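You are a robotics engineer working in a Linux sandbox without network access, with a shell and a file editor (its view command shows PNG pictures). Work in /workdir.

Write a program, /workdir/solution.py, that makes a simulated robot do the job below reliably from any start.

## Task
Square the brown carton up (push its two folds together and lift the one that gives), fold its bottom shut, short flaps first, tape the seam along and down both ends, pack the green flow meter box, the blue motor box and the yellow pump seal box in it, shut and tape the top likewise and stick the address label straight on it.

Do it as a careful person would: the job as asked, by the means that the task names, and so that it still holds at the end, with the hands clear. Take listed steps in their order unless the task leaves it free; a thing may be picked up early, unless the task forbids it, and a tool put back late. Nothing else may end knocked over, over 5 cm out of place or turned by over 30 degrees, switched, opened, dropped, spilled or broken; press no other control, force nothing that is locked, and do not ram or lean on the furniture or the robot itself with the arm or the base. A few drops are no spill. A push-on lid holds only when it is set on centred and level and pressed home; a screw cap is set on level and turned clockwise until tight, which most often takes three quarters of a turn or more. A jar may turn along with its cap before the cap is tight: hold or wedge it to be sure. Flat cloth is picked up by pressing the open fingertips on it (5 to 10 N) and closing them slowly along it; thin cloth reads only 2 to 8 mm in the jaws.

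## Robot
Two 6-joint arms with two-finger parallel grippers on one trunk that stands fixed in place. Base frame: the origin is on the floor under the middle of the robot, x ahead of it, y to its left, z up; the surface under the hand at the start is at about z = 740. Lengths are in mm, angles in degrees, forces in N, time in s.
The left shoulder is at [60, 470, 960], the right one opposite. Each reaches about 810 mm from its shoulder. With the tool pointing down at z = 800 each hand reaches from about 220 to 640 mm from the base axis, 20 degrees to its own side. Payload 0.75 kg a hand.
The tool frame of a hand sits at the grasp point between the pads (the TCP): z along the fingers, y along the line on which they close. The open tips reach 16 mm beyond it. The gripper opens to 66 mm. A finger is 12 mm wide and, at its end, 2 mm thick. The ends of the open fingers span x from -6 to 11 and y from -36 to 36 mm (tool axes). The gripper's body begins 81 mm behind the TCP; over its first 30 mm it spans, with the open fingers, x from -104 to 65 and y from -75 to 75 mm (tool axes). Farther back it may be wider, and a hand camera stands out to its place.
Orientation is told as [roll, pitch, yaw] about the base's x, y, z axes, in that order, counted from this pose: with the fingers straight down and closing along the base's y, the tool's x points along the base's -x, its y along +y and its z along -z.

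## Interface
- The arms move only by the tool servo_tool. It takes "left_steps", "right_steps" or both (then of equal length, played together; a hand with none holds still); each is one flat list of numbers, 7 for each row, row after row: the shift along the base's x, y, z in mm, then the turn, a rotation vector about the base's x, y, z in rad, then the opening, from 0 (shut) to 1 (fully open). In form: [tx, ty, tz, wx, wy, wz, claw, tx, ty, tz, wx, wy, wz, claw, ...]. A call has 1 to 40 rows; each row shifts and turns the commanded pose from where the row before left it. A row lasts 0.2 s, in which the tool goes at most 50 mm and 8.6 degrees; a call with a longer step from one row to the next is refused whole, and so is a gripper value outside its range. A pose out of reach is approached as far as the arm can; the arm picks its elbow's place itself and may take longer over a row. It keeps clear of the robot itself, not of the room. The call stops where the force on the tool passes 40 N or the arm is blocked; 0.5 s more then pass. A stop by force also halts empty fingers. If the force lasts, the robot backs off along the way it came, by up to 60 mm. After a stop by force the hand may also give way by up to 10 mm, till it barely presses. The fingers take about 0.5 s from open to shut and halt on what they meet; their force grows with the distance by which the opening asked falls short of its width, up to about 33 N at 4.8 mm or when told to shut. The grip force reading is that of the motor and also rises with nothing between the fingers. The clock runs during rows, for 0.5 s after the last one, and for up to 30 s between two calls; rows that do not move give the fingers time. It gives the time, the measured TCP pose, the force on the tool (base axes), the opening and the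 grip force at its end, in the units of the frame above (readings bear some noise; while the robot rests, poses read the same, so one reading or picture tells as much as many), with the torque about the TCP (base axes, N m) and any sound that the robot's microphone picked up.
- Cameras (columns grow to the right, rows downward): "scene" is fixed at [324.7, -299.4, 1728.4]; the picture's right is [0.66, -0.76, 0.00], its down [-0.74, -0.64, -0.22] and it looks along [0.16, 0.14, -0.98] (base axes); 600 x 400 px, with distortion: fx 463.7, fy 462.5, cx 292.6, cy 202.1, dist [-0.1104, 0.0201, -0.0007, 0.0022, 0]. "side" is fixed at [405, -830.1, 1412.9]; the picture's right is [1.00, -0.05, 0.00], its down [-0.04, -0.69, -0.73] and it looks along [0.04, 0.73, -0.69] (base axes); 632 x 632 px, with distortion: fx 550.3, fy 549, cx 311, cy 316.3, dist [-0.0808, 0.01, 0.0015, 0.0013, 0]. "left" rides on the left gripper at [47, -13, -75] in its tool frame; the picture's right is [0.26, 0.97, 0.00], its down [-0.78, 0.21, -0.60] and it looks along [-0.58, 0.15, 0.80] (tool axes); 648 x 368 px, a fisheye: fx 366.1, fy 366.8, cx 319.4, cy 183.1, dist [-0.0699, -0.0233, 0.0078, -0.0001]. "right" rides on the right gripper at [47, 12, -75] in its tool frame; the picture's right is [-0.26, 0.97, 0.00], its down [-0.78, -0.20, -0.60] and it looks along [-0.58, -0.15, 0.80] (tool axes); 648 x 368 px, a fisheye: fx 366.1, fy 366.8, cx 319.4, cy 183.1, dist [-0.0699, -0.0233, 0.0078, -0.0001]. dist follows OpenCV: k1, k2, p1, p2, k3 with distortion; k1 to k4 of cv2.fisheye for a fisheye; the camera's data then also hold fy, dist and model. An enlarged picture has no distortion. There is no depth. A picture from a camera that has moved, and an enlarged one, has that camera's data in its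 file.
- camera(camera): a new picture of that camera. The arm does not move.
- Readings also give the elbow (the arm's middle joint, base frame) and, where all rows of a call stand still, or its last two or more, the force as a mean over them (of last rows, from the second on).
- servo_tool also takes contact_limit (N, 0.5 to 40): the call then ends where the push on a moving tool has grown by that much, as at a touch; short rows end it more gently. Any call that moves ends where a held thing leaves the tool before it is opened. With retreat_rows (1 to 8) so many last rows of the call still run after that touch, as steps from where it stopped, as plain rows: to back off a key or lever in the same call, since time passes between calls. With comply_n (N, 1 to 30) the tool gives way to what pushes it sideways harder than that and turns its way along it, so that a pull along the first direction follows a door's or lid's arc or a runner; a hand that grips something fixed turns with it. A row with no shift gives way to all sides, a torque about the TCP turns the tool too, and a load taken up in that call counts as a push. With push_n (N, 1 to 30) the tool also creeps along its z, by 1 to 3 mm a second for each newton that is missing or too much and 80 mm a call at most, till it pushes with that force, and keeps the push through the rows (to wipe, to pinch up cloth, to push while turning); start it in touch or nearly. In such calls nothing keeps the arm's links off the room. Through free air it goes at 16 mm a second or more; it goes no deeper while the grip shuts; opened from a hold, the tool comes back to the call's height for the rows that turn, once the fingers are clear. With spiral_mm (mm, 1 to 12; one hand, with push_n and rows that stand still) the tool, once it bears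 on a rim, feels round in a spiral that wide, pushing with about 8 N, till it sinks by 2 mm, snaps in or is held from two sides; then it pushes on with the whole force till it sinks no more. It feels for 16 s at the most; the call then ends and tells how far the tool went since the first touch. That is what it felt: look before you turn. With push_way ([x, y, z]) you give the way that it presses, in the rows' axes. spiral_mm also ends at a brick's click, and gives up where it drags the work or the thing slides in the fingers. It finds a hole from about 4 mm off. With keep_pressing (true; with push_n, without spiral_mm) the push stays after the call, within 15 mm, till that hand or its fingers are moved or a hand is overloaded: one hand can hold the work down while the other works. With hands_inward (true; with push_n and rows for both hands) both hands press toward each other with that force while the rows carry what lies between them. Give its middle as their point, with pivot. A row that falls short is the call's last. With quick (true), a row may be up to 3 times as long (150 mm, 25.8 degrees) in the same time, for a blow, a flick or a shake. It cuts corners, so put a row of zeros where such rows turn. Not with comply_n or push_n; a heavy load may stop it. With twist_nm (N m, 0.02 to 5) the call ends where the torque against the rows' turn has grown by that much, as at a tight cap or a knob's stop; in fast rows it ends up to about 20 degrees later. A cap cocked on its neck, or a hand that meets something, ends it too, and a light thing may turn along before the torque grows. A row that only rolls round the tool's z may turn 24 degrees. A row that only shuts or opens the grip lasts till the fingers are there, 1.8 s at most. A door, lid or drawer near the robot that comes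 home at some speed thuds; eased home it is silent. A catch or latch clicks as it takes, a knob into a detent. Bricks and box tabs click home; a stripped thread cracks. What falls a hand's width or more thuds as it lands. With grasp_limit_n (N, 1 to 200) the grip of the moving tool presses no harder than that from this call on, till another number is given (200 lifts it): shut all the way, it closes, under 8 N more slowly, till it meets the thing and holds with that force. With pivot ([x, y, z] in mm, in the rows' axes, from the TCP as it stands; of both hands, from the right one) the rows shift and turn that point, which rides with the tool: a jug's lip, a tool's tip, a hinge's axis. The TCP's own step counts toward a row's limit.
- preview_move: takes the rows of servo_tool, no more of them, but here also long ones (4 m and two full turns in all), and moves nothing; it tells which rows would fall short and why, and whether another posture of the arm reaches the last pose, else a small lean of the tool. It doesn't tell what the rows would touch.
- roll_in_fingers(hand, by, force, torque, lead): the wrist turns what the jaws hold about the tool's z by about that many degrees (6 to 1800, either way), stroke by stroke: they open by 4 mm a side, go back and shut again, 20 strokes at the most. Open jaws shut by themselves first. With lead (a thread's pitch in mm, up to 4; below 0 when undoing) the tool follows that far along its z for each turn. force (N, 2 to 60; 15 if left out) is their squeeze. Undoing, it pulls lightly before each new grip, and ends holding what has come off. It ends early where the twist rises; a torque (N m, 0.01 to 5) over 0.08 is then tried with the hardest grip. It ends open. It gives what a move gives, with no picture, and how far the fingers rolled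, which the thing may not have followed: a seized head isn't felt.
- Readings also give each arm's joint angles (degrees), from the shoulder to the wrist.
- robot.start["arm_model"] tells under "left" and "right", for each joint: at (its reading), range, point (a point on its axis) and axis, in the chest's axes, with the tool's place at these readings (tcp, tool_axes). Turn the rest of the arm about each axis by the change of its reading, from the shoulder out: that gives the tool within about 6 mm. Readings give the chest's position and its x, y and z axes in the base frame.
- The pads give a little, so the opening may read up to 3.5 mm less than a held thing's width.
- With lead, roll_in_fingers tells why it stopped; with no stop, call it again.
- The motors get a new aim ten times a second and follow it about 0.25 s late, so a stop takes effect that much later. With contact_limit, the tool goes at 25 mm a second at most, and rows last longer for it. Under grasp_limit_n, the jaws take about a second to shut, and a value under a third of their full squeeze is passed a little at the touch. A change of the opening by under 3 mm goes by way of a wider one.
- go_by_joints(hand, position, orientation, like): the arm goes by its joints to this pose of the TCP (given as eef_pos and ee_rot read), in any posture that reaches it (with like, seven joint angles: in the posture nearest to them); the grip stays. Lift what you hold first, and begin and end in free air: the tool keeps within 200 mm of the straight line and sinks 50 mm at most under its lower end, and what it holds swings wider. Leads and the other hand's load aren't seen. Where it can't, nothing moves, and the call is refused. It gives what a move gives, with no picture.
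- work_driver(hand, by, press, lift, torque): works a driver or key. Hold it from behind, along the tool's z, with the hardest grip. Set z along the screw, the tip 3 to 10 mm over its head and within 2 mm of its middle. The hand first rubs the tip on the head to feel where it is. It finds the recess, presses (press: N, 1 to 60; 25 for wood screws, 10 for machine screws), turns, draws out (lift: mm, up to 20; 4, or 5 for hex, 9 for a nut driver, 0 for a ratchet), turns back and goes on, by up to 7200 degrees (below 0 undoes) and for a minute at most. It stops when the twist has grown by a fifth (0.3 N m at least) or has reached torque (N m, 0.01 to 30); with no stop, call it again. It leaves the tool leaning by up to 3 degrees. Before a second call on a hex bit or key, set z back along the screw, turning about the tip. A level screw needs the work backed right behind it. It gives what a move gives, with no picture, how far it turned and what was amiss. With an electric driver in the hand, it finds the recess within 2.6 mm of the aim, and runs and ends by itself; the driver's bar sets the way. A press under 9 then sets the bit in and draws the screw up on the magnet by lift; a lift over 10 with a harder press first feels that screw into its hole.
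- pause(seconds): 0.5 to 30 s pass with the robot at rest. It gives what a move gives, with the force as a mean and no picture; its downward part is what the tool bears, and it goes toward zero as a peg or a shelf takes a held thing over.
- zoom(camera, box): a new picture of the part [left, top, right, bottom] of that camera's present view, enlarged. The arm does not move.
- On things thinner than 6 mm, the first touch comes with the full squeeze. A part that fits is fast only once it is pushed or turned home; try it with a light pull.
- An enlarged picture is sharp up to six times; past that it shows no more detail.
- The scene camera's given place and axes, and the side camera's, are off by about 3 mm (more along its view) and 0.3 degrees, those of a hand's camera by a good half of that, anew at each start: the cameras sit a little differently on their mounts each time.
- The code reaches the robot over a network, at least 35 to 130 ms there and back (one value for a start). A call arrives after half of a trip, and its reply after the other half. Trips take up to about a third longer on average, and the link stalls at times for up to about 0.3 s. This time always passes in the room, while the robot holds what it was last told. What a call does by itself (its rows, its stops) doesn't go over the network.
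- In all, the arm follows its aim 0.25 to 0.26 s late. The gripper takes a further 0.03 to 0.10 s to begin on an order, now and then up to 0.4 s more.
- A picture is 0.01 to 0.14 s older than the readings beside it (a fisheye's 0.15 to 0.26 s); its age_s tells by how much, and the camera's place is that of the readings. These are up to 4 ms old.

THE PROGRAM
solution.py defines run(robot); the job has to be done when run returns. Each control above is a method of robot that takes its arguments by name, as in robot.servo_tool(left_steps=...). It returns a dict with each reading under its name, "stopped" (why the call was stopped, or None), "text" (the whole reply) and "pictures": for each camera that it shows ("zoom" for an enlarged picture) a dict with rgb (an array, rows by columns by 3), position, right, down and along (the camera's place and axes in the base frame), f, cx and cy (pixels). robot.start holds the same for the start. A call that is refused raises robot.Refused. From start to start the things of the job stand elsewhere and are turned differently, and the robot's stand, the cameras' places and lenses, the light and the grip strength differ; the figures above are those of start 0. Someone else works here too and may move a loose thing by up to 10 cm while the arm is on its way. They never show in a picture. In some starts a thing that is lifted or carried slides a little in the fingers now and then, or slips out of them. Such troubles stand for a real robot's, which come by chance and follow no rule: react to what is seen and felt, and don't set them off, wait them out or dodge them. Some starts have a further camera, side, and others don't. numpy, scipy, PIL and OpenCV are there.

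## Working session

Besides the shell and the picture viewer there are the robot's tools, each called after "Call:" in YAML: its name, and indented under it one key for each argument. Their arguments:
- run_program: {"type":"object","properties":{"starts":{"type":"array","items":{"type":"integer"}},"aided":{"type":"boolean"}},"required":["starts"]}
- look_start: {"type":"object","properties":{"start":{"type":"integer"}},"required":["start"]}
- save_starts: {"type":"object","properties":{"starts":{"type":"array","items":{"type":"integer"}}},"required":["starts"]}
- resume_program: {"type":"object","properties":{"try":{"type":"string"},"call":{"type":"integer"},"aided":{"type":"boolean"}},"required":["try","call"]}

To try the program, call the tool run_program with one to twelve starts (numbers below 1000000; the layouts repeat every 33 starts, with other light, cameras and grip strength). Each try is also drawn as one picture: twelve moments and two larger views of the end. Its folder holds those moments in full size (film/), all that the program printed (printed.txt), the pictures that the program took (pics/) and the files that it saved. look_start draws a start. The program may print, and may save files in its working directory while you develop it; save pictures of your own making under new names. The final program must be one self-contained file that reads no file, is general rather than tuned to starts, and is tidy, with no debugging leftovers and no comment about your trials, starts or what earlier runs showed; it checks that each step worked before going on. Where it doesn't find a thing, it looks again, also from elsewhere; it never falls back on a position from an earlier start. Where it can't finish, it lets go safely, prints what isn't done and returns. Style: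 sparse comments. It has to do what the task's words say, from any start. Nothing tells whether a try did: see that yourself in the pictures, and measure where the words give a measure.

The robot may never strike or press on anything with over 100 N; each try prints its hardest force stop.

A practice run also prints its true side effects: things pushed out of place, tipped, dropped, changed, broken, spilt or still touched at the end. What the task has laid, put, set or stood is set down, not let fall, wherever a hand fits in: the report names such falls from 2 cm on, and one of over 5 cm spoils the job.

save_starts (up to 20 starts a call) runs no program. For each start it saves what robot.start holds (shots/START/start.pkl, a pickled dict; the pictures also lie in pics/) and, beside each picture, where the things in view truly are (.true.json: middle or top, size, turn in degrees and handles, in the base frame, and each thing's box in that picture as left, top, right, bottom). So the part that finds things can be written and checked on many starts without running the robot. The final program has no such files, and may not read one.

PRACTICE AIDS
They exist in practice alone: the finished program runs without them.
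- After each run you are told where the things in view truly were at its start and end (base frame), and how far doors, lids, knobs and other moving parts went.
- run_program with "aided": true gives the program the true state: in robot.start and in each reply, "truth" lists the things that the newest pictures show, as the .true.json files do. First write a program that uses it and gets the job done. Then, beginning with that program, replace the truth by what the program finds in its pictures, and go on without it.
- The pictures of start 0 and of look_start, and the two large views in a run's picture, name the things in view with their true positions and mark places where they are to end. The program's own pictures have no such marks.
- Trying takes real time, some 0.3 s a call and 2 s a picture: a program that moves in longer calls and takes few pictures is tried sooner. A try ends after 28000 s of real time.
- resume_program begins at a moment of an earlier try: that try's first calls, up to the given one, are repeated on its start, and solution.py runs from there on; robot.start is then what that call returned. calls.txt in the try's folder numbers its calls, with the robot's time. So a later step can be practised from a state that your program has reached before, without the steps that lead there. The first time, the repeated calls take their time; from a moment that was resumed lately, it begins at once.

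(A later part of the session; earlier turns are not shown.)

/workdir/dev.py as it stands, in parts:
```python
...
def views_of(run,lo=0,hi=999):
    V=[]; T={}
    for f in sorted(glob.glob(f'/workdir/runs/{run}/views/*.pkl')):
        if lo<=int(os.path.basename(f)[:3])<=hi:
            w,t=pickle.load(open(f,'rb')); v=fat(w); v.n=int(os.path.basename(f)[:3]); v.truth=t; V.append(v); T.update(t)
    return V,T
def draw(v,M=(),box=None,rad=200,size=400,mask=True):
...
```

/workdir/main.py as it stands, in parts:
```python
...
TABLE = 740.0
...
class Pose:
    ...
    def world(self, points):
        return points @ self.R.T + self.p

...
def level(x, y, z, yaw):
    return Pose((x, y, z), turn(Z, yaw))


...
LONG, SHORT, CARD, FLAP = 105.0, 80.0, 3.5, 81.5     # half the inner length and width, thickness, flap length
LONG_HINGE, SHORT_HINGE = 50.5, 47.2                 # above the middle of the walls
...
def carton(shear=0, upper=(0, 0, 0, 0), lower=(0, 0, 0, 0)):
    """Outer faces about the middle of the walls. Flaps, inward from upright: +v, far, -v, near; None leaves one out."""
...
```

```bash
cd /workdir; cat src/h_flaps.py; grep -n "MARK\|fit\|TROUBLE" runs/080_start30/log.txt | head -50
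```

```text
# ---------------------------------------------------------------- the flaps

PIVOT = 23.0     # the carton is turned over about a line this far below the middle of its walls


def short_flap(box, side, angle, force=0, gap=0, up=0):
    """Shut fingertips on the near (side -1) or far (side 1) short flap."""
    inward, reach = -box.u * side, np.interp(angle, (0, 90, 140), (64, 56, 38))
    lean = np.interp(angle, (0, 60, 110), (-5, 5, 15)) if side > 0 else np.interp(angle, (90, 120), (25, 15))
    normal = Z * sin(angle) - inward * cos(angle)
    point = box(LONG * side, 12 * side, SHORT_HINGE + up) + (inward * sin(angle) + Z * cos(angle)) * reach
    return tips(point + normal * (CARD + 2 + gap), turn(np.cross(inward, Z), lean) @ down(box.yaw + 90 * side, 14), 0,
                -normal * force)


def over_shorts(box, up, force=0):
    return tips(box(0, -23, SHORT_HINGE + up), down(box.yaw + 79, 8), JAW, -Z * force)


def flap_edge(box, side, angle, push=0, press=0, up=0, back=0):
    """The slanted side of level fingers on the edge of the left (side 1) or right (side -1) long flap."""
    R = down(box.yaw + (-56 if side > 0 else 116), np.interp(angle, (0, 45, 62), (98, 88, 78)))
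    point = box(-36 * side, (SHORT + back - FLAP * sin(angle)) * side, LONG_HINGE + FLAP * cos(angle) + CARD * sin(angle) + up)
    return tips(point + R @ (-14, 0, 25), R, 0, -box.v * side * push - Z * press)


def long_flap(box, side, angle, push=0, press=0, gap=0, up=0, along=28):
    """Shut fingertips on the face of a long flap."""
    normal = box.v * side * cos(angle) + Z * sin(angle)
    point = box(-along * side, (SHORT - 62 * sin(angle)) * side, LONG_HINGE + 62 * cos(angle) + up) + normal * (CARD + 4 + gap)
    R = down(box.yaw - 56, 47) if side > 0 else down(box.yaw + 95, 36)
    return tips(point, R, 0, -box.v * side * push - Z * press)


def on_longs(where, box, *step, **place):
    return dict(left=where(box, 1, *step, **place), right=where(box, -1, *step, **place))


def over_seam(box, up=0, width=None, force=0, aside=0):
    """A fingertip on either long flap."""
    return tips(box(-45, aside - 4, LONG_HINGE + CARD + 4 + up), down(box.yaw - 27, 42), width, -Z * force)


def beside_seam(box, up=0, force=0, aside=0):
    return tips(box(5, 52 + aside, LONG_HINGE + CARD + 4 + up), down(box.yaw - 66, 50), 20, -Z * force)


def inside_flap(box, side, angle, push=0, press=0, gap=0, up=0):
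    """Shut fingers against the inner side of a long flap's edge."""
    R = down(box.yaw - 48, 42 + angle / 5) if side > 0 else down(box.yaw + 85, 30 + angle / 10)
    point = box(0, (SHORT + FLAP * sin(angle) - 13 - gap) * side, LONG_HINGE + FLAP * cos(angle) + up)
    return tips(point + R[:, 2] * 20, R, 0, box.v * side * push - Z * press)


def squeeze(box, angle, up, force=0, gap=0):
    """Both hands on the long walls: the left's shut tips are a pivot, the right's open ones turn the carton."""
    roll, middle = turn(box.v, 25 - angle), box(0, 0, up - PIVOT)
    R = turn(roll @ box.u, -25 * cos(angle)) @ roll @ axes(box.v, box.u)
    return dict(left=tips(middle + box.v * (SHORT + CARD + 4 + gap), down(box.yaw - 60, 50), 0, -box.v * force),
                right=tips(middle - box.v * (SHORT + CARD + 2 + gap), R, JAW, box.v * force))


class Folder(Opener):
    def stand(self, pose, flaps):
        self.carton, self.flaps = pose, tuple(flaps)
        points = pose.local(pose.world(carton(0, flaps, (None,) * 4).reshape(-1, 3)))
        low, high = np.r_[points.min(0)[:2], TABLE - pose.p[2]], points.max(0)
        body = Block(pose @ Pose(Z * (low[2] + LONG_HINGE) / 2), (2 * END, 2 * (SHORT + CARD), LONG_HINGE - low[2]))
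        self.things["carton"] = Cluster(pose @ Pose((low + high) / 2), high - low, panels(pose, flaps, True)[1::2] + [body])

    def fit_carton(self, views):
        """The best fit of the standing carton: where and as it was, else with other flaps, else in another place."""
        lower, height = ((90,) * 4, TABLE + TOP) if self.upright else ((0,) * 4, TABLE + LONG_HINGE + FLAP)

        def model(x):
            return [(level(x[0], x[1], height, x[2]).world(carton(x[3], x[4:], lower)), "brown")]

        def fitted(guess):
            return fit(views, model, guess, (20, 20, 8, 2, 4, 4, 4, 4), (40, 28, 18, 12, 7, 4, 4))

        def better(old, guesses):
            new = max(map(fitted, guesses), key=lambda f: f.share, default=old)
            return new if new.share > old.share + 0.03 else old

        found = fitted((*self.carton.p[:2], self.carton.yaw, self.shear, *self.flaps))
        if found.share < 0.6:
            places = brown_places(views, height + 40, self.carton.yaw)
            found = better(found, [(*place, self.shear, *self.flaps) for place in places])
        rests = (-28, 0) if self.upright else (0, 30, 52)
        for flaps in ([4, 6], [4], [6], [5], [7]):
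            if found.share < 0.82 and all(self.outlined(i - 4) for i in flaps):
                angles = (0, 80) if flaps[0] % 2 else rests
                found = better(found, [np.where(np.isin(range(8), flaps), angle, found.x) for angle in angles])
        return found, level(*found.x[:2], height, wrap(found.x[2] - SEAM, 180) + SEAM)

    def outlined(self, flap):
        """Whether the carton's outline tells this flap's angle. Over the carton's own bottom it doesn't."""
        return flap % 2 == 0 and self.flaps[flap] < 16 if self.upright else min(self.flaps) < 88

    def uncovered(self, flap, views):
        """Whether a box shows where the flap should lie over it."""
        a, b, _, c = self.carton.world(carton(0, self.flaps, (None,) * 4)[2 * flap + 1])
        points = grid(np.arange(12, norm(b - a) - 12, 4), np.arange(8, FLAP - 12, 4), 1) @ vec(unit(b - a), unit(c - a), a)
        return (np.fmax.reduce([view.at(colour, points) for view in views for colour in BOXES]) > 0.5).sum() > 24

    def see_carton(self):
        def finder(views):
            found, pose = self.fit_carton(views)
            return (found.x, pose, views) if found.share > 0.62 and found.length > 300 else None

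        x, pose, views = self.search(finder, self.carton.p, "the carton")
        flaps = [x[4 + i] if self.outlined(i) else self.flaps[i] for i in range(4)]
        self.shear = x[3]
        self.stand(pose, np.roll(flaps, 2 * (abs(wrap(pose.yaw - x[2])) > 90)))
        if self.upright:
            self.stand(pose, [0 if 25 < angle < 88 and self.uncovered(i, self.steepest(views)) else angle
                              for i, angle in enumerate(self.flaps)])

    def stand_up(self):
        for _ in range(4):
            self.rest()
            if self.carton is not None:
                if self.fit_carton(self.look())[0].share > 0.66:
                    return
                self.carton = None
            self.square_up()
            self.lift_by_flap()
        raise Trouble("the carton does not stand")

    def approach(self, **aims):
        """Takes the hands to the carton, and makes sure that it is still there."""
        self.travel(**aims)
        found, pose = self.fit_carton(self.look())
        if found.length > 200 and (found.share < 0.5 or norm(pose.p - self.carton.p) > 14):
            raise Trouble("the carton has moved")

    def settle(self):
        """Looks at the carton with the hands at rest, and takes it to the work place if it has strayed."""
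        for _ in range(3):
            self.rest()
            self.see_carton()
            box, up = self.carton, 2 * PIVOT * self.upright
            goal = Pose((*self.work.p[:2], box.p[2]), self.work.R)
            if norm(box.p - goal.p) < 22 and abs(box.yaw - goal.yaw) < 9:
                return
            self.approach(**squeeze(box, 184, up + 40, gap=60))
            self.glide(**squeeze(box, 184, up, gap=14), within=3)
            self.move(**series([squeeze(box, 184, up), squeeze(box, 184, up, 11)]), speed=40)
            lift = 4 if self.upright else 18
            self.move(**series([squeeze(box.toward(goal, t), 184, up + lift, 11) for t in np.linspace(0, 1, 4)]), speed=35)
            self.move(**series([squeeze(goal, 184, up - 2, 11), squeeze(goal, 184, up)]), speed=40)
            self.glide(**series([squeeze(goal, 184, up, gap=15), squeeze(goal, 184, up + 30, gap=45)]), speed=80)
            self.stand(goal, self.flaps)
        raise Trouble("the carton does not stay at the work place")

    def fold_shorts(self):
        box, last = self.carton, 128 if self.upright else 140

        def both(angle, force=0, **place):
            return dict(left=short_flap(box, -1, angle, force, **place), right=short_flap(box, 1, angle, force, **place))

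        self.approach(**both(0, gap=25, up=60))
        self.glide(**both(0, gap=18), within=3)
        for angle, force in ((0, 1.5), (15, 4), (35, 4.5), (60, 4.5), (90, 5), (115, 6), (last, 7)):
            self.move(**both(angle, force), speed=70)
        self.wait(6)
        self.move(**series([both(115, 2), both(90, gap=30)]), speed=100)
        self.glide(**both(90, gap=115))
        self.stand(box, (self.flaps[0], 80, self.flaps[2], 80))

    def crease_longs(self):
        """Bends the long flaps in by their edges, the first while the right hand holds the short ones down."""
        box, (left, right) = self.carton, self.both
        steps = ((0, 0, 1), (8, 2.5, 4), (18, 2.5, 4), (30, 2, 4), (42, 2, 4), (52, 1.5, 4.5), (62, 1, 4.5))
        self.approach(left=flap_edge(box, 1, 0, up=50, back=30))
        self.send(right, over_shorts(box, 115))
        self.glide(flap_edge(box, 1, 0, up=15), over_shorts(box, 40), within=3)
        self.go(right, over_shorts(box, -1, 3), speed=60)
        for step in steps[:5]:
            self.go(left, flap_edge(box, 1, *step), speed=60)
        self.fly(right, [Aim(over_shorts(box, 115).pose - box.v * 10), Aim(over_shorts(box, 130).pose - box.v * 80)])
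        for step in steps[5:]:
            self.go(left, flap_edge(box, 1, *step), speed=60)
        self.stand(box, (32, 86, *self.flaps[2:]))
        self.fly(right, [flap_edge(box, -1, 0, up=50, back=20), flap_edge(box, -1, 0, up=15)], within=3)
        for step in steps:
            self.go(right, flap_edge(box, -1, *step), speed=60)
        self.wait(2)
        self.glide(**series([on_longs(flap_edge, box, 38, up=5), on_longs(flap_edge, box, 28, up=22, back=10),
                             on_longs(long_flap, box, 30, gap=35, up=25)]), speed=100)
        self.stand(box, (32, 86, 32, 86))

    def press_longs(self):
        box = self.carton
        self.glide(**on_longs(long_flap, box, 32, gap=15), within=3)
        for step in ((32, 1, 1), (44, 1.5, 2), (56, 2, 4), (68, 1.5, 6), (80, 1, 6.5), (90, 0, 7.5)):
            self.move(**on_longs(long_flap, box, *step), speed=60)
        self.wait(3)
        self.glide(**series([on_longs(long_flap, box, 65), on_longs(long_flap, box, 45, gap=25),
                             on_longs(long_flap, box, 30, gap=45, up=20)]), speed=90)
        self.stand(box, (52, 86, 52, 86))

    def shut(self):
        """Folds the short flaps, then the long ones, from whatever state they are in."""
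        for _ in range(7):
            self.settle()
            longs, shorts = self.flaps[::2], self.flaps[1::2]
            if min(longs) > 42 and (min(shorts) > 50 or not self.upright):
                return
            if min(longs) < -14:
                self.unsplay()
            elif min(shorts) < 50 and max(longs) < 16:
                self.fold_shorts()
            elif min(shorts) < 50 and self.upright:
                break
            elif min(longs) < 20:
                self.crease_longs()
                self.press_longs()
            else:
                self.approach(**on_longs(long_flap, self.carton, 30, gap=45, up=25))
                self.press_longs()
        raise Trouble("the flaps do not stay folded")

    def roll_over(self):
        box, drop = self.carton, FLAP - CARD - 2 * PIVOT
        self.approach(**squeeze(box, 0, 40, gap=60))
        self.glide(**squeeze(box, 0, 0, gap=14), within=3)
        self.move(**series([squeeze(box, 0, 0), squeeze(box, 0, 0, 12)]), speed=40)
        for angle, up in ((0, 25), (10, 50), (45, 66), (90, 66), (135, 58), (170, 28), (184, -8), (184, -drop - 2)):
            self.move(**squeeze(box, angle, up, 12), speed=45, rate=33)
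        self.move(**squeeze(box, 184, -drop))
        self.glide(**series([squeeze(box, 184, -drop, gap=15), squeeze(box, 184, 0, gap=45)]), speed=80)
        self.shear = -self.shear
        self.stand(box + Z * (CARD - FLAP), (0, 0, 0, 0))

    def splay(self):
        """Bends the long flaps outward, so that a hand fits between them."""
        box = self.carton

        def both(*step, **place):
            return on_longs(inside_flap, box, *step, **place)

        self.approach(**both(0, gap=10, up=55))
        self.glide(**both(0, gap=12), within=3)
        for step in ((0, 1, 0), (12, 4, 2), (28, 4, 3), (44, 3, 3), (52, 2.5, 3)):
            self.move(**both(*step), speed=60)
        self.glide(**series([both(28, gap=10), both(20, gap=10, up=60)]), speed=100)
        self.stand(box, (-28, 0, -28, 0))

    def unsplay(self):
        box = self.carton

        def both(*step, **place):
            return on_longs(long_flap, box, *step, along=0, **place)

        start = min(self.flaps[0], self.flaps[2])
        self.approach(**both(start, gap=45, up=20))
        self.glide(**both(start, gap=18), within=3)
        for step in ((start, 1), (-10, 3), (10, 3.5, 1)):
            self.move(**both(*step), speed=60)
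        self.glide(**series([both(-5, gap=15), both(-5, gap=40, up=40)]), speed=100)
        self.stand(box, (0, 0, 0, 0))
11:MARK survey 47 t 62
82:MARK square 144 t 210
93:  fit stand_up 0.84 2224 400 -126 -30 1 0 3 51 2 0.5s | c 399 -121 871 y150 t90
94:MARK stand 160 t 236
95:  fit finder 0.84 2210 400 -126 -30 1 0 3 51 2 0.3s | c 399 -121 871 y150 t90
97:  fit approach 0.84 2151 400 -126 -30 1 0 3 50 2 0.0s | c 399 -121 871 y150 t90 lw=89
127:  fit finder 0.88 2113 402 -133 -22 5 38 0 46 86 0.6s | c 400 -131 871 y157 t90 bb=43
129:  fit approach 0.87 2120 402 -133 -22 5 38 0 46 86 0.1s | c 400 -131 871 y157 t90 bb=43 fb=37 lw=86
139:  fit finder 0.91 2117 403 -136 -21 4 40 0 52 85 0.6s | c 402 -134 871 y158 t90 bb=49
141:  fit approach 0.90 2109 403 -136 -21 4 39 0 52 84 0.1s | c 402 -134 871 y158 t90 bb=49 fb=38 lw=87
152:  fit finder 0.91 2118 404 -137 -20 3 40 0 53 85 0.5s | c 402 -136 871 y160 t90 bb=50
154:  fit approach 0.90 1698 404 -137 -20 3 41 0 53 84 0.1s | c 402 -136 871 y160 t90 bb=50 fb=39 lw=87
162:  fit finder 0.86 2256 405 -125 -30 7 40 -0 53 85 0.1s | c 403 -124 871 y149 t90 bb=50
164:  fit approach 0.88 2245 405 -126 -30 7 40 -0 54 85 0.0s | c 403 -124 871 y149 t90 bb=50 fb=38 lb=-2 lw=83 rb=-4
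175:  fit finder 0.86 2170 405 -131 -30 4 40 0 54 85 0.5s | c 404 -129 871 y149 t90 bb=50
177:  fit approach 0.85 2142 405 -131 -31 3 40 1 54 85 0.1s | c 404 -129 871 y149 t90 bb=50 fb=39 lw=87
189:  fit finder 0.86 2133 406 -130 -30 2 41 1 54 86 0.6s | c 404 -128 871 y150 t90 bb=51
191:  fit approach 0.86 2062 406 -130 -30 2 41 1 54 86 0.0s | c 404 -128 871 y150 t90 bb=51 fb=40 lw=88
202:  fit finder 0.88 2140 405 -133 -29 2 41 1 55 86 0.4s | c 402 -131 871 y150 t90 bb=51
204:  fit approach 0.87 2041 405 -133 -29 2 41 1 55 86 0.0s | c 402 -131 871 y150 t90 bb=51 fb=40 lw=88
214:TROUBLE Trouble('the flaps do not stay folded') shut:1671
216:  fit finder 0.85 2074 404 -133 -28 2 41 1 55 86 0.5s | c 402 -131 871 y152 t90 bb=51
218:  fit approach 0.85 2054 404 -133 -28 2 41 1 55 86 0.0s | c 402 -131 871 y152 t90 bb=51 fb=40 lw=88
229:  fit finder 0.88 2041 404 -135 -27 2 41 2 54 86 0.4s | c 402 -133 871 y152 t90 bb=51
231:  fit approach 0.87 2010 404 -135 -27 2 41 2 54 86 0.0s | c 402 -133 871 y152 t90 bb=51 fb=40 lw=88
242:  fit finder 0.88 2065 403 -136 -27 1 41 2 54 86 0.6s | c 402 -134 871 y153 t90 bb=51
244:  fit approach 0.88 2051 403 -136 -27 1 41 2 55 86 0.1s | c 402 -134 871 y153 t90 bb=51 fb=40 lw=89
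255:  fit finder 0.89 2031 402 -137 -26 1 41 2 55 86 0.6s | c 400 -136 871 y154 t90 bb=51
257:  fit approach 0.89 2011 402 -137 -26 2 41 2 55 86 0.1s | c 400 -136 871 y154 t90 bb=51 fb=40 lw=89
267:  fit finder 0.89 2061 402 -139 -24 2 41 2 55 86 0.7s | c 400 -137 871 y155 t90 bb=51
269:  fit approach 0.89 2071 402 -139 -24 2 41 2 54 86 0.1s | c 400 -137 871 y155 t90 bb=51 fb=40 lw=88
```

```bash
cd /workdir; grep -h -B3 "left the tool" runs/07[6-9]_*/log.txt runs/080_*/log.txt | cut -c1-110
```

```text
#513 823s take_gun:1623 R 410 -603 764 e 1 2 0 r0 w22 f6 | c 398 -132 792 y-25 t90 bb=90 bt=50 
#514 825s take_gun:1629 R 410 -603 789 e -0 4 1 r1 w22 f15 | c 398 -132 792 y-25 t90 bb=90 bt=50 rt=87 
#515 826s take_gun:1630 R 410 -603 854 e 2 2 4 r0 w25 f10 | c 398 -132 792 y-25 t90 bb=90 bt=50 rt=87 
#516 827s lay_strip:1685 R 530 -193 1062 e -103 -407 -197 r139 w0 f10 | c 398 -132 792 y-25 t90 bt=50 rt=87 ST
--
#78 98s pick:1088 L 402 47 778 e 0 2 -1 r1 w66 f13 | c 518 -284 746 y-138 t0 lw=2 
#79 100s pick:1089 L 402 47 778 e 1 2 -1 r0 w49 f15 | c 518 -284 746 y-138 t0 lw=2 
#80 101s pick:1096 L 402 47 813 e -1 2 -5 r1 w49 f7 | c 518 -284 746 y-138 t0 lw=2 
#81 103s put:1102 L 471 64 813 e -56 -6 43 r81 w0 f12 | c 518 -284 746 y-138 t0 lw=2 STOP stopped in row 7 (le
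--
#313 463s take_gun:1760 R 405 -595 764 e -1 0 0 r0 w66 f7 | c 400 -126 871 y149 t90 lw=89 
#314 464s take_gun:1761 R 405 -595 764 e -0 -1 0 r0 w22 f7 | c 400 -126 871 y149 t90 lw=89 
#315 466s take_gun:1765 R 405 -595 854 e 2 -1 4 r1 w0 f7 | c 400 -126 871 y149 t90 bb=51 lb=88 lw=89 
#316 468s lay_strip:1809 R 530 -196 1140 e -119 -400 -280 r144 w0 f4 | c 400 -126 871 y149 t90 bb=51 lb=88 lw=
--
#344 505s take_gun:1760 R 403 -599 764 e -1 -1 1 r0 w66 f8 | c 400 -126 871 y149 t90 lw=89 
#345 506s take_gun:1761 R 403 -599 764 e -0 -1 1 r1 w22 f9 | c 400 -126 871 y149 t90 lw=89 
#346 508s take_gun:1765 R 403 -599 854 e 3 -3 6 r1 w0 f8 | c 400 -126 871 y149 t90 bb=51 lw=89 
#347 509s lay_strip:1809 R 530 -195 1140 e -122 -407 -278 r144 w0 f3 | c 400 -126 871 y149 t90 bb=51 lw=89 STO
--
#617 988s lay_strip:1859 L 479 11 922 e 6 4 -4 r1 w20 f19 | R 214 -16 1111 e 2 -1 2 r1 w23 f10 | C 431 -59 792
  stuck False
#618 992s return_gun:1902 L 318 590 1044 e -3 -0 3 r1 w20 f8 | c 388 -128 792 y-31 t90 G -161 6 86 25 0 est -1
#620 1005s put_gun:1807 R 475 -603 824 e -1 1 6 r1 w0 f4 | c 388 -128 792 y-31 t90 rt=90 STOP stopped in row 1
--
#554 912s take_gun:1781 R 436 -550 764 e -1 -0 -1 r0 w66 f7 | c 397 -132 792 y-29 t90 bt=90 rt=90 
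#555 914s take_gun:1782 R 436 -550 764 e -0 -1 -0 r0 w22 f8 | c 397 -132 792 y-29 t90 bt=90 rt=90 
#556 916s take_gun:1787 R 436 -550 854 e 3 -0 7 r1 w0 f7 | c 397 -132 792 y-29 t90 bt=90 rt=90 
#557 917s lay_strip:1834 R 525 -196 1062 e -85 -354 -200 r136 w0 f3 | c 397 -132 792 y-29 t90 bt=90 rt=90 STOP
--
#340 499s pick:1091 R 300 134 776 e -1 2 5 r1 w66 f6 | c 386 -128 792 y-32 t90 bb=90 bt=-24 fb=90 ft=-30 lb=90
#341 501s pick:1092 R 300 134 776 e 1 2 5 r1 w47 f7 | c 386 -128 792 y-32 t90 bb=90 bt=-24 fb=90 ft=-30 lb=90 
#342 502s pick:1099 R 300 134 811 e -1 -0 -2 r0 w47 f7 | c 386 -128 792 y-32 t90 bb=90 bt=-24 fb=90 ft=-30 lb=
#343 504s put:1105 R 429 -113 983 e -124 245 75 r79 w0 f23 | c 386 -128 792 y-32 t90 bb=90 bt=-24 fb=90 ft=-30
--
#367 572s roll:1824 R 407 -144 1119 e 10 -20 -27 r5 w24 f17 F -1 1 -6 | c 374 -138 871 y148 t90 bt=3 G 155 -22
#368 575s lay_strip:1846 L 411 -80 955 e -4 -1 1 r1 w20 f19 | c 307 -86 871 y155 t90 G 119 -21 -140 8 -2 est 3
#369 576s lay_strip:1848 L 411 -80 940 e 2 2 1 r1 w20 f23 F 0 0 -12 | c 307 -86 871 y155 t90 G 120 -23 -140 8 
#370 582s roll:1824 R 226 -29 1096 e 81 -60 -14 r17 w0 f6 F -1 1 -6 | c 308 -83 871 y155 t90 bb=90 fb=90 lb=91
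```

```bash
cd /workdir; sed -n 11,96p runs/080_start30/log.txt | cut -c1-170; cat > t40.py <<'E'
from dev import *
V,T=views_of('080_start30',160,163)
ims=[]
for v in V[:2]:
    for fl in ((0,0,0,0),(0,3,51,2)):
        M=[(level(400,-126,TABLE+LONG_HINGE+FLAP,-30).world(carton(1,fl,(0,)*4)),'brown')]
        ims.append(draw(v,M,(400,-126,900),220,450))
cv2.imwrite('v/a.png',np.vstack([np.hstack(ims[:2]),np.hstack(ims[2:])]))
E
./py t40.py
```

```text
MARK survey 47 t 62
  lying 357 -149 -71 2 | c 382 -224 746 y-71 t0
  lying 357 -149 -71 2 | c 382 -224 746 y-71 t0
#54 70s pick:1083 L 335 109 831 e -0 0 -0 r0 w66 f10 | C 355 -148 742 y-71 lw=2 
#58 72s pick:1090 L 397 69 796 e 1 2 2 r0 w66 f4 | c 382 -224 746 y-71 t0 lw=2 
#59 72s pick:1090 L 397 69 796 e 0 -1 1 r0 w66 f11 | c 382 -224 746 y-71 t0 lw=2 
#60 74s pick:1091 L 397 69 766 e -1 1 -3 r0 w66 f5 | c 382 -224 746 y-71 t0 lw=2 
#61 75s pick:1092 L 397 69 766 e -1 1 -3 r0 w50 f5 | c 382 -224 746 y-71 t0 lw=2 
#62 76s pick:1099 L 397 69 801 e -1 -0 -2 r0 w50 f7 | c 382 -224 746 y-71 t0 lw=2 
#63 80s put:1105 L 456 147 801 e 1 -0 3 r0 w50 f12 | C 355 -148 742 y-71 lw=2 
#64 81s put:1106 L 456 147 801 e -1 -0 -1 r1 w50 f4 | C 355 -148 742 y-71 lw=2 
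#65 82s put:1107 L 456 147 766 e -1 3 -2 r0 w50 f3 F 0 0 -2 | C 355 -148 742 y-71 lw=2 
#66 83s release:1113 L 456 147 766 e -1 3 -3 r0 w66 f3 F 0 0 -2 | C 355 -148 742 y-71 lw=2 
#67 84s put:1110 L 456 147 826 e 0 3 -1 r0 w66 f6 | C 355 -148 742 y-71 lw=2 
#68 89s carry:1126 L 318 590 1044 e -0 -3 1 r1 w66 f9 | c 382 -224 746 y-71 t0 
#71 95s pick:1083 L 407 -9 839 e -4 -2 1 r0 w66 f11 | c 382 -224 746 y-71 t0 lw=2 
#75 98s pick:1090 L 514 -38 804 e 6 5 2 r1 w66 f15 | c 382 -224 746 y-71 t0 lw=2 
#76 98s pick:1090 L 514 -38 804 e -3 -4 2 r0 w66 f10 | c 382 -224 746 y-71 t0 lw=2 
#77 99s pick:1090 L 514 -38 804 e -1 3 -5 r0 w66 f13 | c 382 -224 746 y-71 t0 lw=2 
#78 100s pick:1091 L 514 -38 774 e 1 -0 4 r0 w66 f17 | c 382 -224 746 y-71 t0 lw=2 
#79 102s pick:1092 L 514 -38 774 e 2 -3 6 r1 w48 f6 | c 382 -224 746 y-71 t0 lw=2 
#80 103s pick:1099 L 514 -38 809 e 0 1 -4 r1 w48 f16 | c 382 -224 746 y-71 t0 lw=2 
#81 110s put:1105 L 537 234 809 e 2 2 9 r1 w48 f3 | c 382 -224 746 y-71 t0 lw=2 
#82 111s put:1106 L 537 234 809 e -1 -3 -2 r0 w48 f21 | c 382 -224 746 y-71 t0 lw=2 
#83 112s put:1106 L 537 234 809 e -2 -0 -2 r1 w48 f16 | c 382 -224 746 y-71 t0 lw=2 
#84 112s put:1106 L 537 234 809 e 1 1 2 r0 w48 f5 | c 382 -224 746 y-71 t0 lw=2 
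#85 114s put:1107 L 537 234 774 e 1 1 4 r1 w48 f18 F 0 0 -2 | c 382 -224 746 y-71 t0 lw=2 
#86 115s release:1113 L 537 234 774 e 1 0 -3 r1 w66 f11 F 0 0 -2 | c 382 -224 746 y-71 t0 lw=2 
#87 116s put:1110 L 537 234 834 e 0 -2 1 r0 w66 f14 | c 382 -224 746 y-71 t0 lw=2 
#88 121s carry:1126 L 318 590 1044 e -1 0 1 r0 w66 f8 | c 382 -224 746 y-71 t0 
#91 128s approach_lying:1248 L 329 -72 805 e -5 -5 2 r0 w0 f15 | R 423 -343 806 e -2 0 -4 r1 w0 f3 | c 382 -224 746 y-71 t0 lw=2 
#94 129s slide:984 L 329 -72 780 e 6 4 -1 r1 w0 f4 | R 423 -343 781 e -0 1 2 r0 w0 f5 | c 382 -224 746 y-71 t0 lw=2 
#95 130s slide:984 L 329 -72 780 e -3 -1 -1 r1 w0 f11 | c 382 -224 746 y-71 t0 lw=2 
#96 131s slide:985 L 329 -72 765 e -1 -1 4 r1 w0 f13 F 0 0 -7 | R 423 -343 766 e -0 -0 4 r1 w0 f22 F 0 0 -7 | c 382 -224 746 y-71 t0 lw=2 
#97 134s slide:988 L 416 -70 765 e -5 -4 4 r2 w0 f21 F 3 -0 -7 | R 418 -356 766 e -2 -1 5 r1 w0 f15 F -2 -2 -7 | c 413 -233 746 y-89 t0 lw=2 
#98 135s slide:989 L 416 -70 765 e -6 -3 5 r1 w0 f17 F 0 0 -6 | R 418 -356 766 e 0 -1 5 r1 w0 f11 F 0 0 -6 | c 414 -232 746 y-88 t0 lw=2 
#99 136s slide:990 L 416 -70 815 e -2 -2 -4 r1 w0 f6 | R 418 -356 816 e 1 -1 -0 r1 w0 f6 | c 416 -232 746 y-88 t0 lw=2 
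#100 142s line_up:1347 L 318 590 1044 e 4 0 4 r1 w0 f9 | R 318 -590 1044 e 1 1 3 r1 w0 f4 | c 416 -232 746 y-88 t0 
  lying 415 -154 -88 2 | c 416 -232 746 y-88 t0
#105 148s approach_lying:1248 L 386 -26 789 e -4 0 0 r0 w0 f12 | R 399 -441 792 e -1 -2 -3 r1 w0 f5 | c 416 -232 746 y-88 t0 lw=2 
#108 150s pop:1356 L 386 -29 766 e 0 -1 1 r0 w0 f12 | R 399 -438 767 e -2 -0 1 r0 w0 f5 | c 416 -232 746 y-88 t0 lw=2 
#109 150s pop:1357 L 386 -29 754 e -1 1 2 r0 w0 f12 F 0 0 -4 | R 399 -439 757 e -1 -1 2 r0 w0 f20 F 0 0 -4 | c 416 -232 746 y-88 t0 lw=2 
#110 151s pop:1361 R 399 -437 764 e 2 -0 1 r0 w0 f6 | c 416 -232 746 y-88 t0 lw=2 
#111 152s pop:1361 R 399 -437 764 e -4 2 -3 r1 w0 f3 | c 416 -232 746 y-88 t0 lw=2 
#112 153s pop:1361 R 399 -437 764 e 2 -1 1 r0 w0 f7 | c 416 -232 746 y-88 t0 lw=2 
#113 154s pop:1361 R 399 -437 764 e -1 -1 0 r0 w0 f10 | c 416 -232 746 y-88 t0 lw=2 
#114 154s pop:1364 L 386 -29 754 e 1 -1 4 r1 w0 f6 F 0 0 -1 | c 416 -232 746 y-88 t0 lw=2 
#115 156s pop:1371 L 387 -44 754 e 4 4 2 r1 w0 f13 F 0 -5 -5 | c 416 -237 746 y-88 t0 lw=2 
#116 158s pop:1372 L 387 -44 754 e 4 3 3 r1 w0 f23 F 0 -15 -4 | R 399 -438 770 e -3 5 2 r2 w0 f21 F -0 15 -1 | c 416 -237 751 y-88 t0 lw=5 
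#117 160s pop:1374 L 387 -44 754 e 5 1 4 r1 w0 f21 F 0 -15 -2 | R 398 -417 838 e 1 7 7 r2 w0 f15 F -0 15 -3 | c 416 -226 788 y-88 t0 lw=33 
#118 163s pop:1376 L 387 -44 754 e 4 2 2 r1 w0 f10 F 0 -2 -5 | R 398 -428 812 e -3 3 -1 r1 w0 f5 F -0 2 -0 | c 416 -234 771 y-88 t0 lw=20 
#119 165s pop:1377 L 387 -44 754 e 4 3 2 r0 w0 f7 F 0 0 -4 | R 399 -457 797 e -0 1 -1 r0 w0 f6 | c 416 -236 766 y-88 t0 lw=16 
#120 166s pop:1378 R 399 -455 869 e -1 1 -1 r0 w0 f6 | c 416 -236 766 y-88 t0 lw=16 
  lying 416 -160 -88 16 | c 416 -236 766 y-88 t0 lw=16
#123 170s approach_lying:1248 R 399 -402 847 e -1 -0 1 r0 w66 f8 | c 416 -236 766 y-88 t0 lw=16 
#126 171s overbend:1392 L 387 -44 754 e 4 2 2 r1 w0 f9 F 0 -2 -5 | c 416 -236 766 y-88 t0 lw=16 
#127 172s overbend:1393 R 399 -402 805 e -0 0 -1 r0 w66 f5 | c 416 -236 766 y-88 t0 lw=16 
#128 173s overbend:1394 R 398 -388 797 e -2 -1 -2 r1 w66 f5 F -0 2 -2 | c 416 -236 764 y-88 t0 lw=15 
#129 175s overbend:1396 R 397 -357 856 e 1 -1 1 r0 w66 f7 F -0 3 -2 | c 417 -219 796 y-88 t0 lw=40 
#130 177s overbend:1396 R 396 -314 892 e 1 -4 1 r1 w66 f6 F -0 3 -5 | c 416 -199 813 y-88 t0 lw=60 
#131 178s overbend:1396 R 395 -279 908 e 1 -4 -0 r1 w66 f15 F -0 3 -7 | c 416 -182 821 y-88 t0 lw=74 
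#132 179s overbend:1396 R 393 -247 913 e 0 0 1 r0 w66 f12 F -0 3 -9 | c 415 -161 824 y-88 t1 lw=89 
#133 182s overbend:1399 L 383 76 914 e 2 5 -3 r1 w0 f11 | c 415 -160 824 y-88 t0 lw=89 
#134 183s overbend:1401 R 392 -217 911 e -2 7 -2 r1 w66 f11 F -0 4 -12 | c 414 -140 822 y-88 t0 lw=104 
#135 185s overbend:1401 R 391 -181 898 e -8 7 -4 r1 w66 f7 F -0 4 -12 | c 410 -120 816 y-88 t2 lw=119 
#136 186s overbend:1401 R 390 -156 880 e -11 3 -11 r2 w66 f9 F -0 4 -12 | c 406 -110 801 y-88 t0 lw=134 
#137 187s overbend:1401 R 390 -143 865 e -5 1 2 r0 w66 f25 F -0 4 -12 | c 412 -100 800 y-88 t0 lw=135 
#139 202s overbend:1403 R 393 -237 913 e -3 0 -3 r1 w66 f10 F 0 0 -3 | c 413 -152 822 y-86 t0 lw=102 
#140 204s overbend:1404 R 394 -267 973 e -1 -1 1 r1 w66 f6 | c 414 -165 824 y-86 t0 lw=93 
#141 208s overbend:1407 L 318 590 1044 e 0 -1 1 r1 w0 f8 | R 318 -590 1044 e 1 -1 -0 r0 w66 f8 | C 414 -169 742 y-86 
  lying 416 -170 -86 93 | C 414 -169 742 y-86
MARK square 144 t 210
  lying 416 -170 -86 93 | C 414 -169 742 y-86
#147 215s approach_lying:1248 R 259 -173 911 e 1 -1 -1 r1 w40 f4 | c 414 -165 824 y-86 t0 lw=93 
#150 216s lift_by_flap:1430 R 263 -172 905 e -0 -1 -0 r0 w40 f5 | c 414 -165 824 y-86 t0 lw=93 
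#151 218s lift_by_flap:1431 R 320 -169 905 e -1 1 1 r0 w40 f8 | c 414 -165 824 y-86 t0 lw=93 
#152 219s lift_by_flap:1432 R 320 -169 905 e 0 3 3 r1 w2 f2 | c 414 -165 824 y-86 t0 bb=-2 lw=93 
#153 226s lift_by_flap:1445 R 362 -193 995 e -2 3 -1 r1 w2 f13 | c 396 -120 893 y150 t87 bb=-2 lw=89 
#154 227s lift_by_flap:1446 R 362 -193 968 e -1 -2 1 r0 w2 f10 F 0 0 -2 | c 399 -121 872 y150 t90 lw=89 
#155 229s release:1113 R 362 -193 968 e -1 -2 1 r0 w30 f2 F 0 0 -2 | c 399 -121 871 y150 t90 lw=89 
#156 231s lift_by_flap:1448 R 362 -193 1052 e 1 -1 3 r1 w30 f6 | c 399 -121 871 y150 t90 lw=89 
#157 234s stand_up:1570 R 318 -590 1044 e 1 -1 0 r0 w30 f9 | c 399 -121 871 y150 t90 
  fit stand_up 0.84 2224 400 -126 -30 1 0 3 51 2 0.5s | c 399 -121 871 y150 t90
MARK stand 160 t 236
  fit finder 0.84 2210 400 -126 -30 1 0 3 51 2 0.3s | c 399 -121 871 y150 t90
#163 243s approach:1581 L 424 -19 1069 e -1 -2 1 r1 w0 f12 | c 399 -121 871 y150 t90 lw=89 
```

View /workdir/v/a.png

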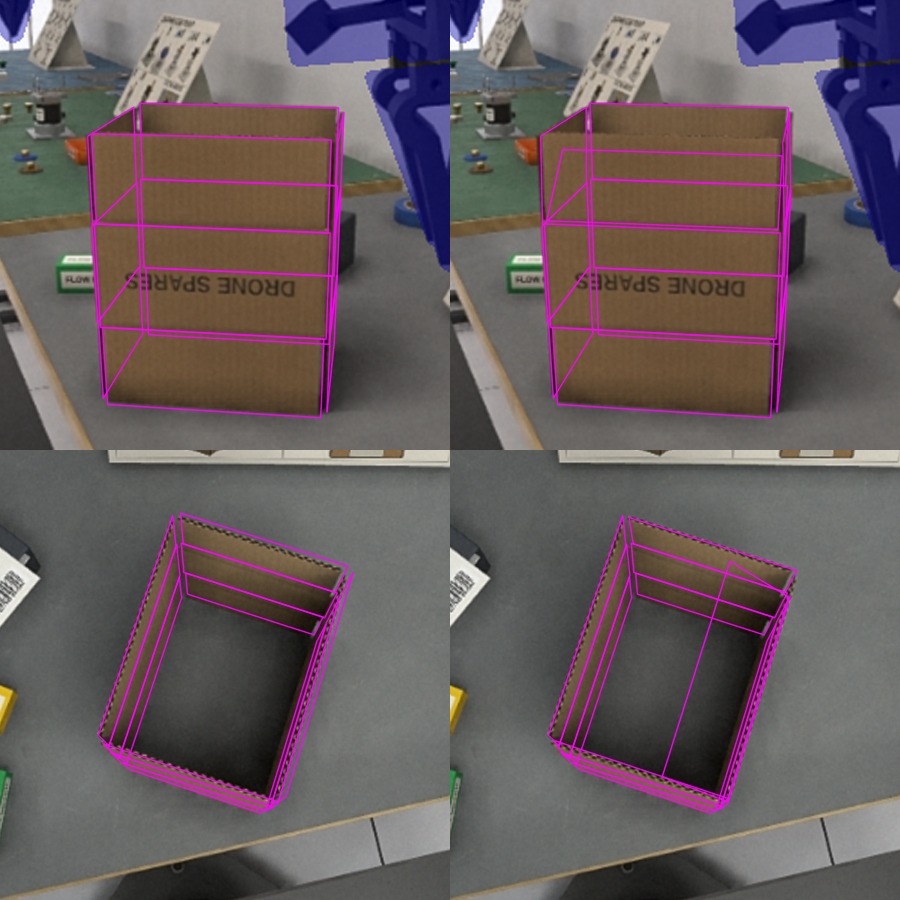

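```bash
cd /workdir; grep -n "" runs/080_start4/log.txt | sed -n '/MARK shut1/,$p' | cut -c1-210 | sed 's/c [0-9]* -[0-9]* 871//' | tail -62; cat src/d_things.py | sed -n 1,144p
```

```text
235:#346 533s take_gun:1779 R 456 -657 814 e 1 -3 4 r0 w66 f8 | C 421 -64 871 y148 
236:#347 534s take_gun:1780 R 456 -657 804 e -3 1 -3 r0 w66 f4 | C 421 -64 871 y148 
237:#348 535s take_gun:1780 R 456 -657 804 e 2 1 3 r0 w66 f8 | C 421 -64 871 y148 
238:#349 536s take_gun:1780 R 456 -657 804 e 1 1 -0 r0 w66 f7 | C 421 -64 871 y148 
239:#350 537s take_gun:1781 R 456 -657 764 e 1 -0 1 r0 w66 f7 | C 421 -64 871 y148 
240:#351 538s take_gun:1782 R 456 -657 764 e 2 -2 1 r0 w22 f7 | C 421 -64 871 y148 
241:#352 540s take_gun:1787 R 456 -657 854 e 1 -2 1 r0 w22 f12 | C 421 -64 871 y148 
242:#353 548s lay_strip:1834 R 505 -208 1140 e -2 2 -1 r0 w22 f15 |  y148 t90 G 154 -4 29 13 0 est 153 2 29 13 -0 
243:#354 554s approach:1581 L 340 -91 1017 e 0 -2 2 r0 w66 f17 |  y148 t90 ft=2 G 155 -4 30 13 0 est 153 2 30 13 -0 
244:  fit approach 0.84 1503 378 -134 -32 1 91 88 90 87 0.0s |  y148 t90 ft=2 G 155 -4 30 13 0 est 153 2 30 13 -0
245:#358 556s lay_strip:1837 L 332 -104 997 e 2 2 -1 r0 w66 f5 | R 507 -207 1129 e 1 -1 1 r0 w22 f17 |  y148 t90 ft=2 G 151 2 20 10 -1 est 150 0 21 11 -0 
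246:#359 556s lay_strip:1837 L 332 -104 997 e -1 -0 1 r0 w66 f10 |  y148 t90 G 151 2 20 10 -1 est 150 0 21 11 -0 
247:#360 558s lay_strip:1838 L 332 -104 942 e -6 -0 0 r1 w50 f20 F 0 0 -11 |  y148 t90 bt=2 G 152 6 19 11 -1 est 151 1 21 11 -0 
248:#362 560s lay_strip:1840 R 498 -202 1050 e 0 2 4 r0 w23 f13 |  y148 t90 bt=3 G 121 3 -173 3 -0 est 136 3 -53 10 -0 
249:#363 561s lay_strip:1840 R 498 -202 1050 e -1 1 4 r1 w23 f12 |  y148 t90 bt=3 G 121 3 -173 3 -1 est 136 2 -54 10 -1 
250:#364 562s lay_strip:1840 R 498 -202 1050 e 2 1 3 r1 w23 f10 |  y148 t90 bt=3 G 120 2 -173 2 -0 est 137 4 -54 10 -1 
251:  rips 0
252:#365 565s roll:1824 R 485 -193 1104 e -9 4 -11 r4 w22 f11 F -3 2 0 |  y148 t90 bt=3 G 120 -4 -133 8 -0 est 99 -5 -13 6 1 
253:#366 568s lay_strip:1843 R 460 -177 1129 e -1 -3 -13 r2 w22 f15 F -0 0 0 |  y148 t90 bt=3 G 123 -7 -109 12 1 est 97 -8 10 12 2 
254:  rips 0
255:#367 572s roll:1824 R 407 -144 1119 e 10 -20 -27 r5 w24 f17 F -1 1 -6 |  y148 t90 bt=3 G 155 -22 -119 27 2 est 60 -25 -15 14 4 
256:#368 575s lay_strip:1846 L 411 -80 955 e -4 -1 1 r1 w20 f19 |  y155 t90 G 119 -21 -140 8 -2 est 30 -18 -14 12 4 
257:#369 576s lay_strip:1848 L 411 -80 940 e 2 2 1 r1 w20 f23 F 0 0 -12 |  y155 t90 G 120 -23 -140 8 -1 est 31 -18 -14 12 4 
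258:#370 582s roll:1824 R 226 -29 1096 e 81 -60 -14 r17 w0 f6 F -1 1 -6 |  y155 t90 bb=90 fb=90 lb=91 lw=90 rb=91 STOP stopped in row 25 (right hand): the held thing left the tool; the commanded po
259:TROUBLE Slipped('a thing slipped out of the fingers') tape:1896 lay_strip:69 lay_strip:1849 roll:1824
260:#373 583s release:1113 R 307 -88 1082 e 3 2 9 r1 w40 f4 |  y155 t90 bb=90 fb=90 lb=90 lw=90 rb=90 
261:#374 585s recover:2047 L 418 -55 1056 e 6 -10 46 r5 w20 f24 |  y155 t90 bb=90 fb=90 lb=90 lw=90 rb=90 
262:TROUBLE Trouble('the right hand has no free way to [ 318. -590. 1044.]') tape:1889 return_gun:1904 rest:827 route:809
263:TROUBLE Trouble('the right hand has no free way to [ 318. -590. 1044.]') tape:1889 return_gun:1904 rest:827 route:809
264:Traceback (most recent call last):
265:  File "solution.py", line 10, in f
266:    try: return step()
267:                ~~~~^^
268:  File "/workdir/main.py", line 1889, in tape
269:    self.return_gun()
270:    ~~~~~~~~~~~~~~~^^
271:  File "/workdir/main.py", line 1904, in return_gun
272:    self.rest()
273:    ~~~~~~~~~^^
274:  File "/workdir/main.py", line 827, in rest
275:    routes = {arm: self.route(arm, REST) for arm in arms or self.both if np.abs(arm.joints - REST).max() > 4}
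276:                   ~~~~~~~~~~^^^^^^^^^^^
277:  File "/workdir/main.py", line 809, in route
278:    raise Trouble("the %s hand has no free way to %s" % (arm.hand, arm.fk(goal).p.round()))
279:main.Trouble: the right hand has no free way to [ 318. -590. 1044.]
280:
281:During handling of the above exception, another exception occurred:
282:
283:Traceback (most recent call last):
284:  File "solution.py", line 20, in run
285:    try: bad=s.attempt(f)
286:             ~~~~~~~~~^^^
287:  File "solution.py", line 16, in attempt
288:    return super().attempt(f)
289:           ~~~~~~~~~~~~~~~^^^
290:  File "/workdir/main.py", line 2060, in attempt
291:    return step()
292:  File "solution.py", line 14, in f
293:    if len(n)>=TRIES: raise SystemError('enough')
294:                      ^^^^^^^^^^^^^^^^^^^^^^^^^^^
295:SystemError: enough
296:

# ---------------------------------------------------------------- the things

LONG, SHORT, CARD, FLAP = 105.0, 80.0, 3.5, 81.5     # half the inner length and width, thickness, flap length
LONG_HINGE, SHORT_HINGE = 50.5, 47.2                 # above the middle of the walls
TOP, END = LONG_HINGE + CARD, LONG + CARD            # the outer faces
FLAT = 2.3                                           # the angle between the walls of the flat carton
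BOXES = {"green": (95.0, 48.0, 38.0), "yellow": (75.0, 52.0, 28.0), "blue": (50.0, 50.0, 40.0)}
LABEL, FEEDER_TOP = (100.0, 76.0), TABLE + 75
ROLL, ROLLER, HANDLE, WHEEL = vec(36.5, 9.5, 0), vec(141.5, -50.5, 0), vec(-90.5, -17, 0), 12.0
PLATFORM = Block(Pose((-115, 0, 700)), (600, 1400, 270))
BACK = Block(Pose((665, 0, TABLE), turn(Y, 20)) @ Pose((50, 0, 140)), (100, 2000, 280))
EDGE = 285.0                                         # the table begins no farther away than this
TABLE_TOP = Block(Pose((700, 0, TABLE - 100)), (1000, 3000, 200))


def carton(shear=0, upper=(0, 0, 0, 0), lower=(0, 0, 0, 0)):
    """Outer faces about the middle of the walls. Flaps, inward from upright: +v, far, -v, near; None leaves one out."""
    side = vec(sin(shear), cos(shear), 0) * SHORT
    corners = [side - X * LONG, side + X * LONG, X * LONG - side, -X * LONG - side]
    quads = []
    for i, (a, b) in enumerate(zip(corners, corners[1:] + corners[:1])):
        along = unit(b - a)
        out = np.cross(Z, along)
        hinge = SHORT_HINGE if i % 2 else LONG_HINGE
        quads.append(vec(a - Z * hinge, b - Z * hinge, b + Z * hinge, a + Z * hinge) + out * CARD)
        for up, angle in ((Z, upper[i]), (-Z, lower[i])):
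            if angle is not None:
                flap, face = (up * cos(angle) - out * sin(angle)) * FLAP, out * cos(angle) + up * sin(angle)
                c, d = a + along * 2, b - along * 2
                quads.append(vec(c, d, d + flap, c + flap) + up * hinge + face * CARD)
    return np.array(quads)


def panels(pose, flaps, inward=False):
    """The walls and upper flaps as blocks, thickened away from the side on which the hand is."""
    blocks = []
    for quad in pose.world(carton(0, flaps, (None,) * 4)):
        along, up = quad[1] - quad[0], quad[3] - quad[0]
        R = axes(np.cross(along, up), up)
        blocks.append(Block(Pose(quad.mean(0) - R[:, 2] * (-20 if inward else 20 - CARD), R), (norm(along), norm(up), 40)))
    return blocks


def lying(base, angle):
    """The middle of a carton that lies on the wall whose middle is over base, its bottom flaps toward -v."""
    return base @ Pose((SHORT * cos(angle), 0, CARD + SHORT * sin(angle)), turn(X, 90))


def disc(middle, radius, height):
    ring = vec(*[(cos(a), sin(a), 0) for a in range(0, 361, 20)]) * radius + middle
    up = Z * height / 2
    sides = [(a - up, b - up, b + up, a + up) for a, b in zip(ring, ring[1:])]
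    return vec(*sides, *[(middle + s, *(ring[i:i + 3] + s)) for i in range(0, 18, 2) for s in (up, -up)])


WEB = vec([[84, 32, -25], [131, -56, -25], [131, -56, 25], [84, 32, 25]])
GUN = [(disc(ROLL + Z * 26, 36, 2), "red"), (cuboid((125, 24, 28), HANDLE), "red"),
       (np.vstack([disc(ROLL, 53, 50), disc(ROLLER, WHEEL, 50), WEB]), "tape")]


def gun_model(pose):
    return [(pose.world(quads), colour) for quads, colour in GUN]


def box_model(colour, size, x):
    return [(level(x[0], x[1], TABLE + size[2] / 2, x[2]).world(cuboid(size)), colour)]


def lying_model(x):
    return [(lying(level(x[0], x[1], TABLE, x[2]), x[3]).world(carton(90 - x[3])), "brown")]


def label_model(x):
    return [(level(*x).world(cuboid((*LABEL, 0))[:1]), "white")]


def best_fit(views, model, guesses, spread, **options):
    return max((fit(views, model, guess, spread, **options) for guess in guesses), key=lambda f: f.share * f.length)


def each_and_all(views):
    return [views] + [[view] for view in sorted(views, key=lambda v: v.pose.w[2])] * (len(views) > 1)


def find_box(views, colour, near=None, anywhere=True):
    """The box as a Block, whichever face it lies on, or None."""
    a, b, c = BOXES[colour]
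    for some in each_and_all(views) * bool(near):
        found = fit(some, lambda x: box_model(colour, near.size, x), (*near.pose.p[:2], near.pose.yaw), (20, 20, 20))
        if found.share > 0.7 and found.length > 90:
            return Block(level(*found.x[:2], near.pose.p[2], found.x[2]), near.size)
    for some in each_and_all(views) * anywhere:
        for _, middle, _, yaw in [p for p in blobs(some, colour, TABLE + c * 0.7, 7) if 500 < p[0] < 14000][:2]:
            fits = [(best_fit(some, lambda x: box_model(colour, size, x),
                              [(*middle, yaw + d) for d in (0, 30, 60, 90, 120, 150)], (20, 20, 25)), size, bonus)
                    for size, bonus in (((a, b, c), 0.1), ((a, c, b), 0), ((b, c, a), 0))]
            found, size, _ = max(fits, key=lambda f: f[0].share + f[2])
            if found.share > 0.55 and found.length > 90:
                return Block(level(*found.x[:2], TABLE + size[2] / 2, found.x[2]), size)
    return None


def find_flat(views):
    """x, y, yaw and wall angle of the flat carton, or None."""
    for some in each_and_all(views):
        for _, middle, _, yaw in [p for p in blobs(some, "brown", TABLE + 8, 3) if p[0] > 25000][:1]:
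            yaws = [wrap(yaw + d + 70, 180) - 70 for d in (0, -15, 15, 90)]
            guesses = [(middle[0] - 80 * cos(a), middle[1] - 80 * sin(a), a, FLAT) for a in yaws]
            found = best_fit(views, lying_model, guesses, (40, 40, 20, 0.5), spans=(50, 40, 30, 20, 12, 7, 4))
            if found.share > 0.55 and found.length > 450:
                return found.x
    return None


def brown_places(views, z, yaw):
    """Guesses of x, y and yaw from the large brown patches in each picture."""
    return [(*middle, yaw + d) for view in views for area, middle, _, _ in blobs([view], "brown", z, 3)[:1]
            for d in (0, -25, 25, -55, 55, 90) if area > 15000]


def find_gun(views, near=None):
    """The pose of the lying tape gun, or None. With near, only there."""
    for some in each_and_all(views):
        guesses = [(*near.p[:2], near.yaw)] if near else [
            (*(middle - (turn(Z, a) @ ROLL)[:2]), a) for area, middle, sides, _ in blobs(some, "red", TABLE + 56, 3)[:3]
            if area > 1500 and sides[0] < 100 for a in range(-180, 180, 15)]
        if guesses:
            found = best_fit(some, lambda x: gun_model(level(x[0], x[1], TABLE + 29, x[2])), guesses, (20, 20, 15))
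            pose = level(found.x[0], found.x[1], TABLE + 29, found.x[2])
            handle = seen(some, "red", pose.world(grid(np.arange(-140, -35, 10), [HANDLE[1]], 14)))
            if found.share > 0.45 and found.length > 200 and np.nansum(handle) > 2.5:
                return pose
    return None


def find_label(views):
    """The label on its feeder, with u pointing into the feeder, or None."""
    for some in each_and_all(views):
        for _, middle, _, yaw in [p for p in blobs(some, "white", FEEDER_TOP, 9) if 4000 < p[0] < 10500][:3]:
            found = best_fit(some, label_model, [(*middle, FEEDER_TOP, yaw + d) for d in (0, 90)], (15, 15, 0.5, 15))
            if found.share > 0.6 and found.length > 200:
                return level(*found.x[:3], wrap(found.x[3], 180))
    return None
```

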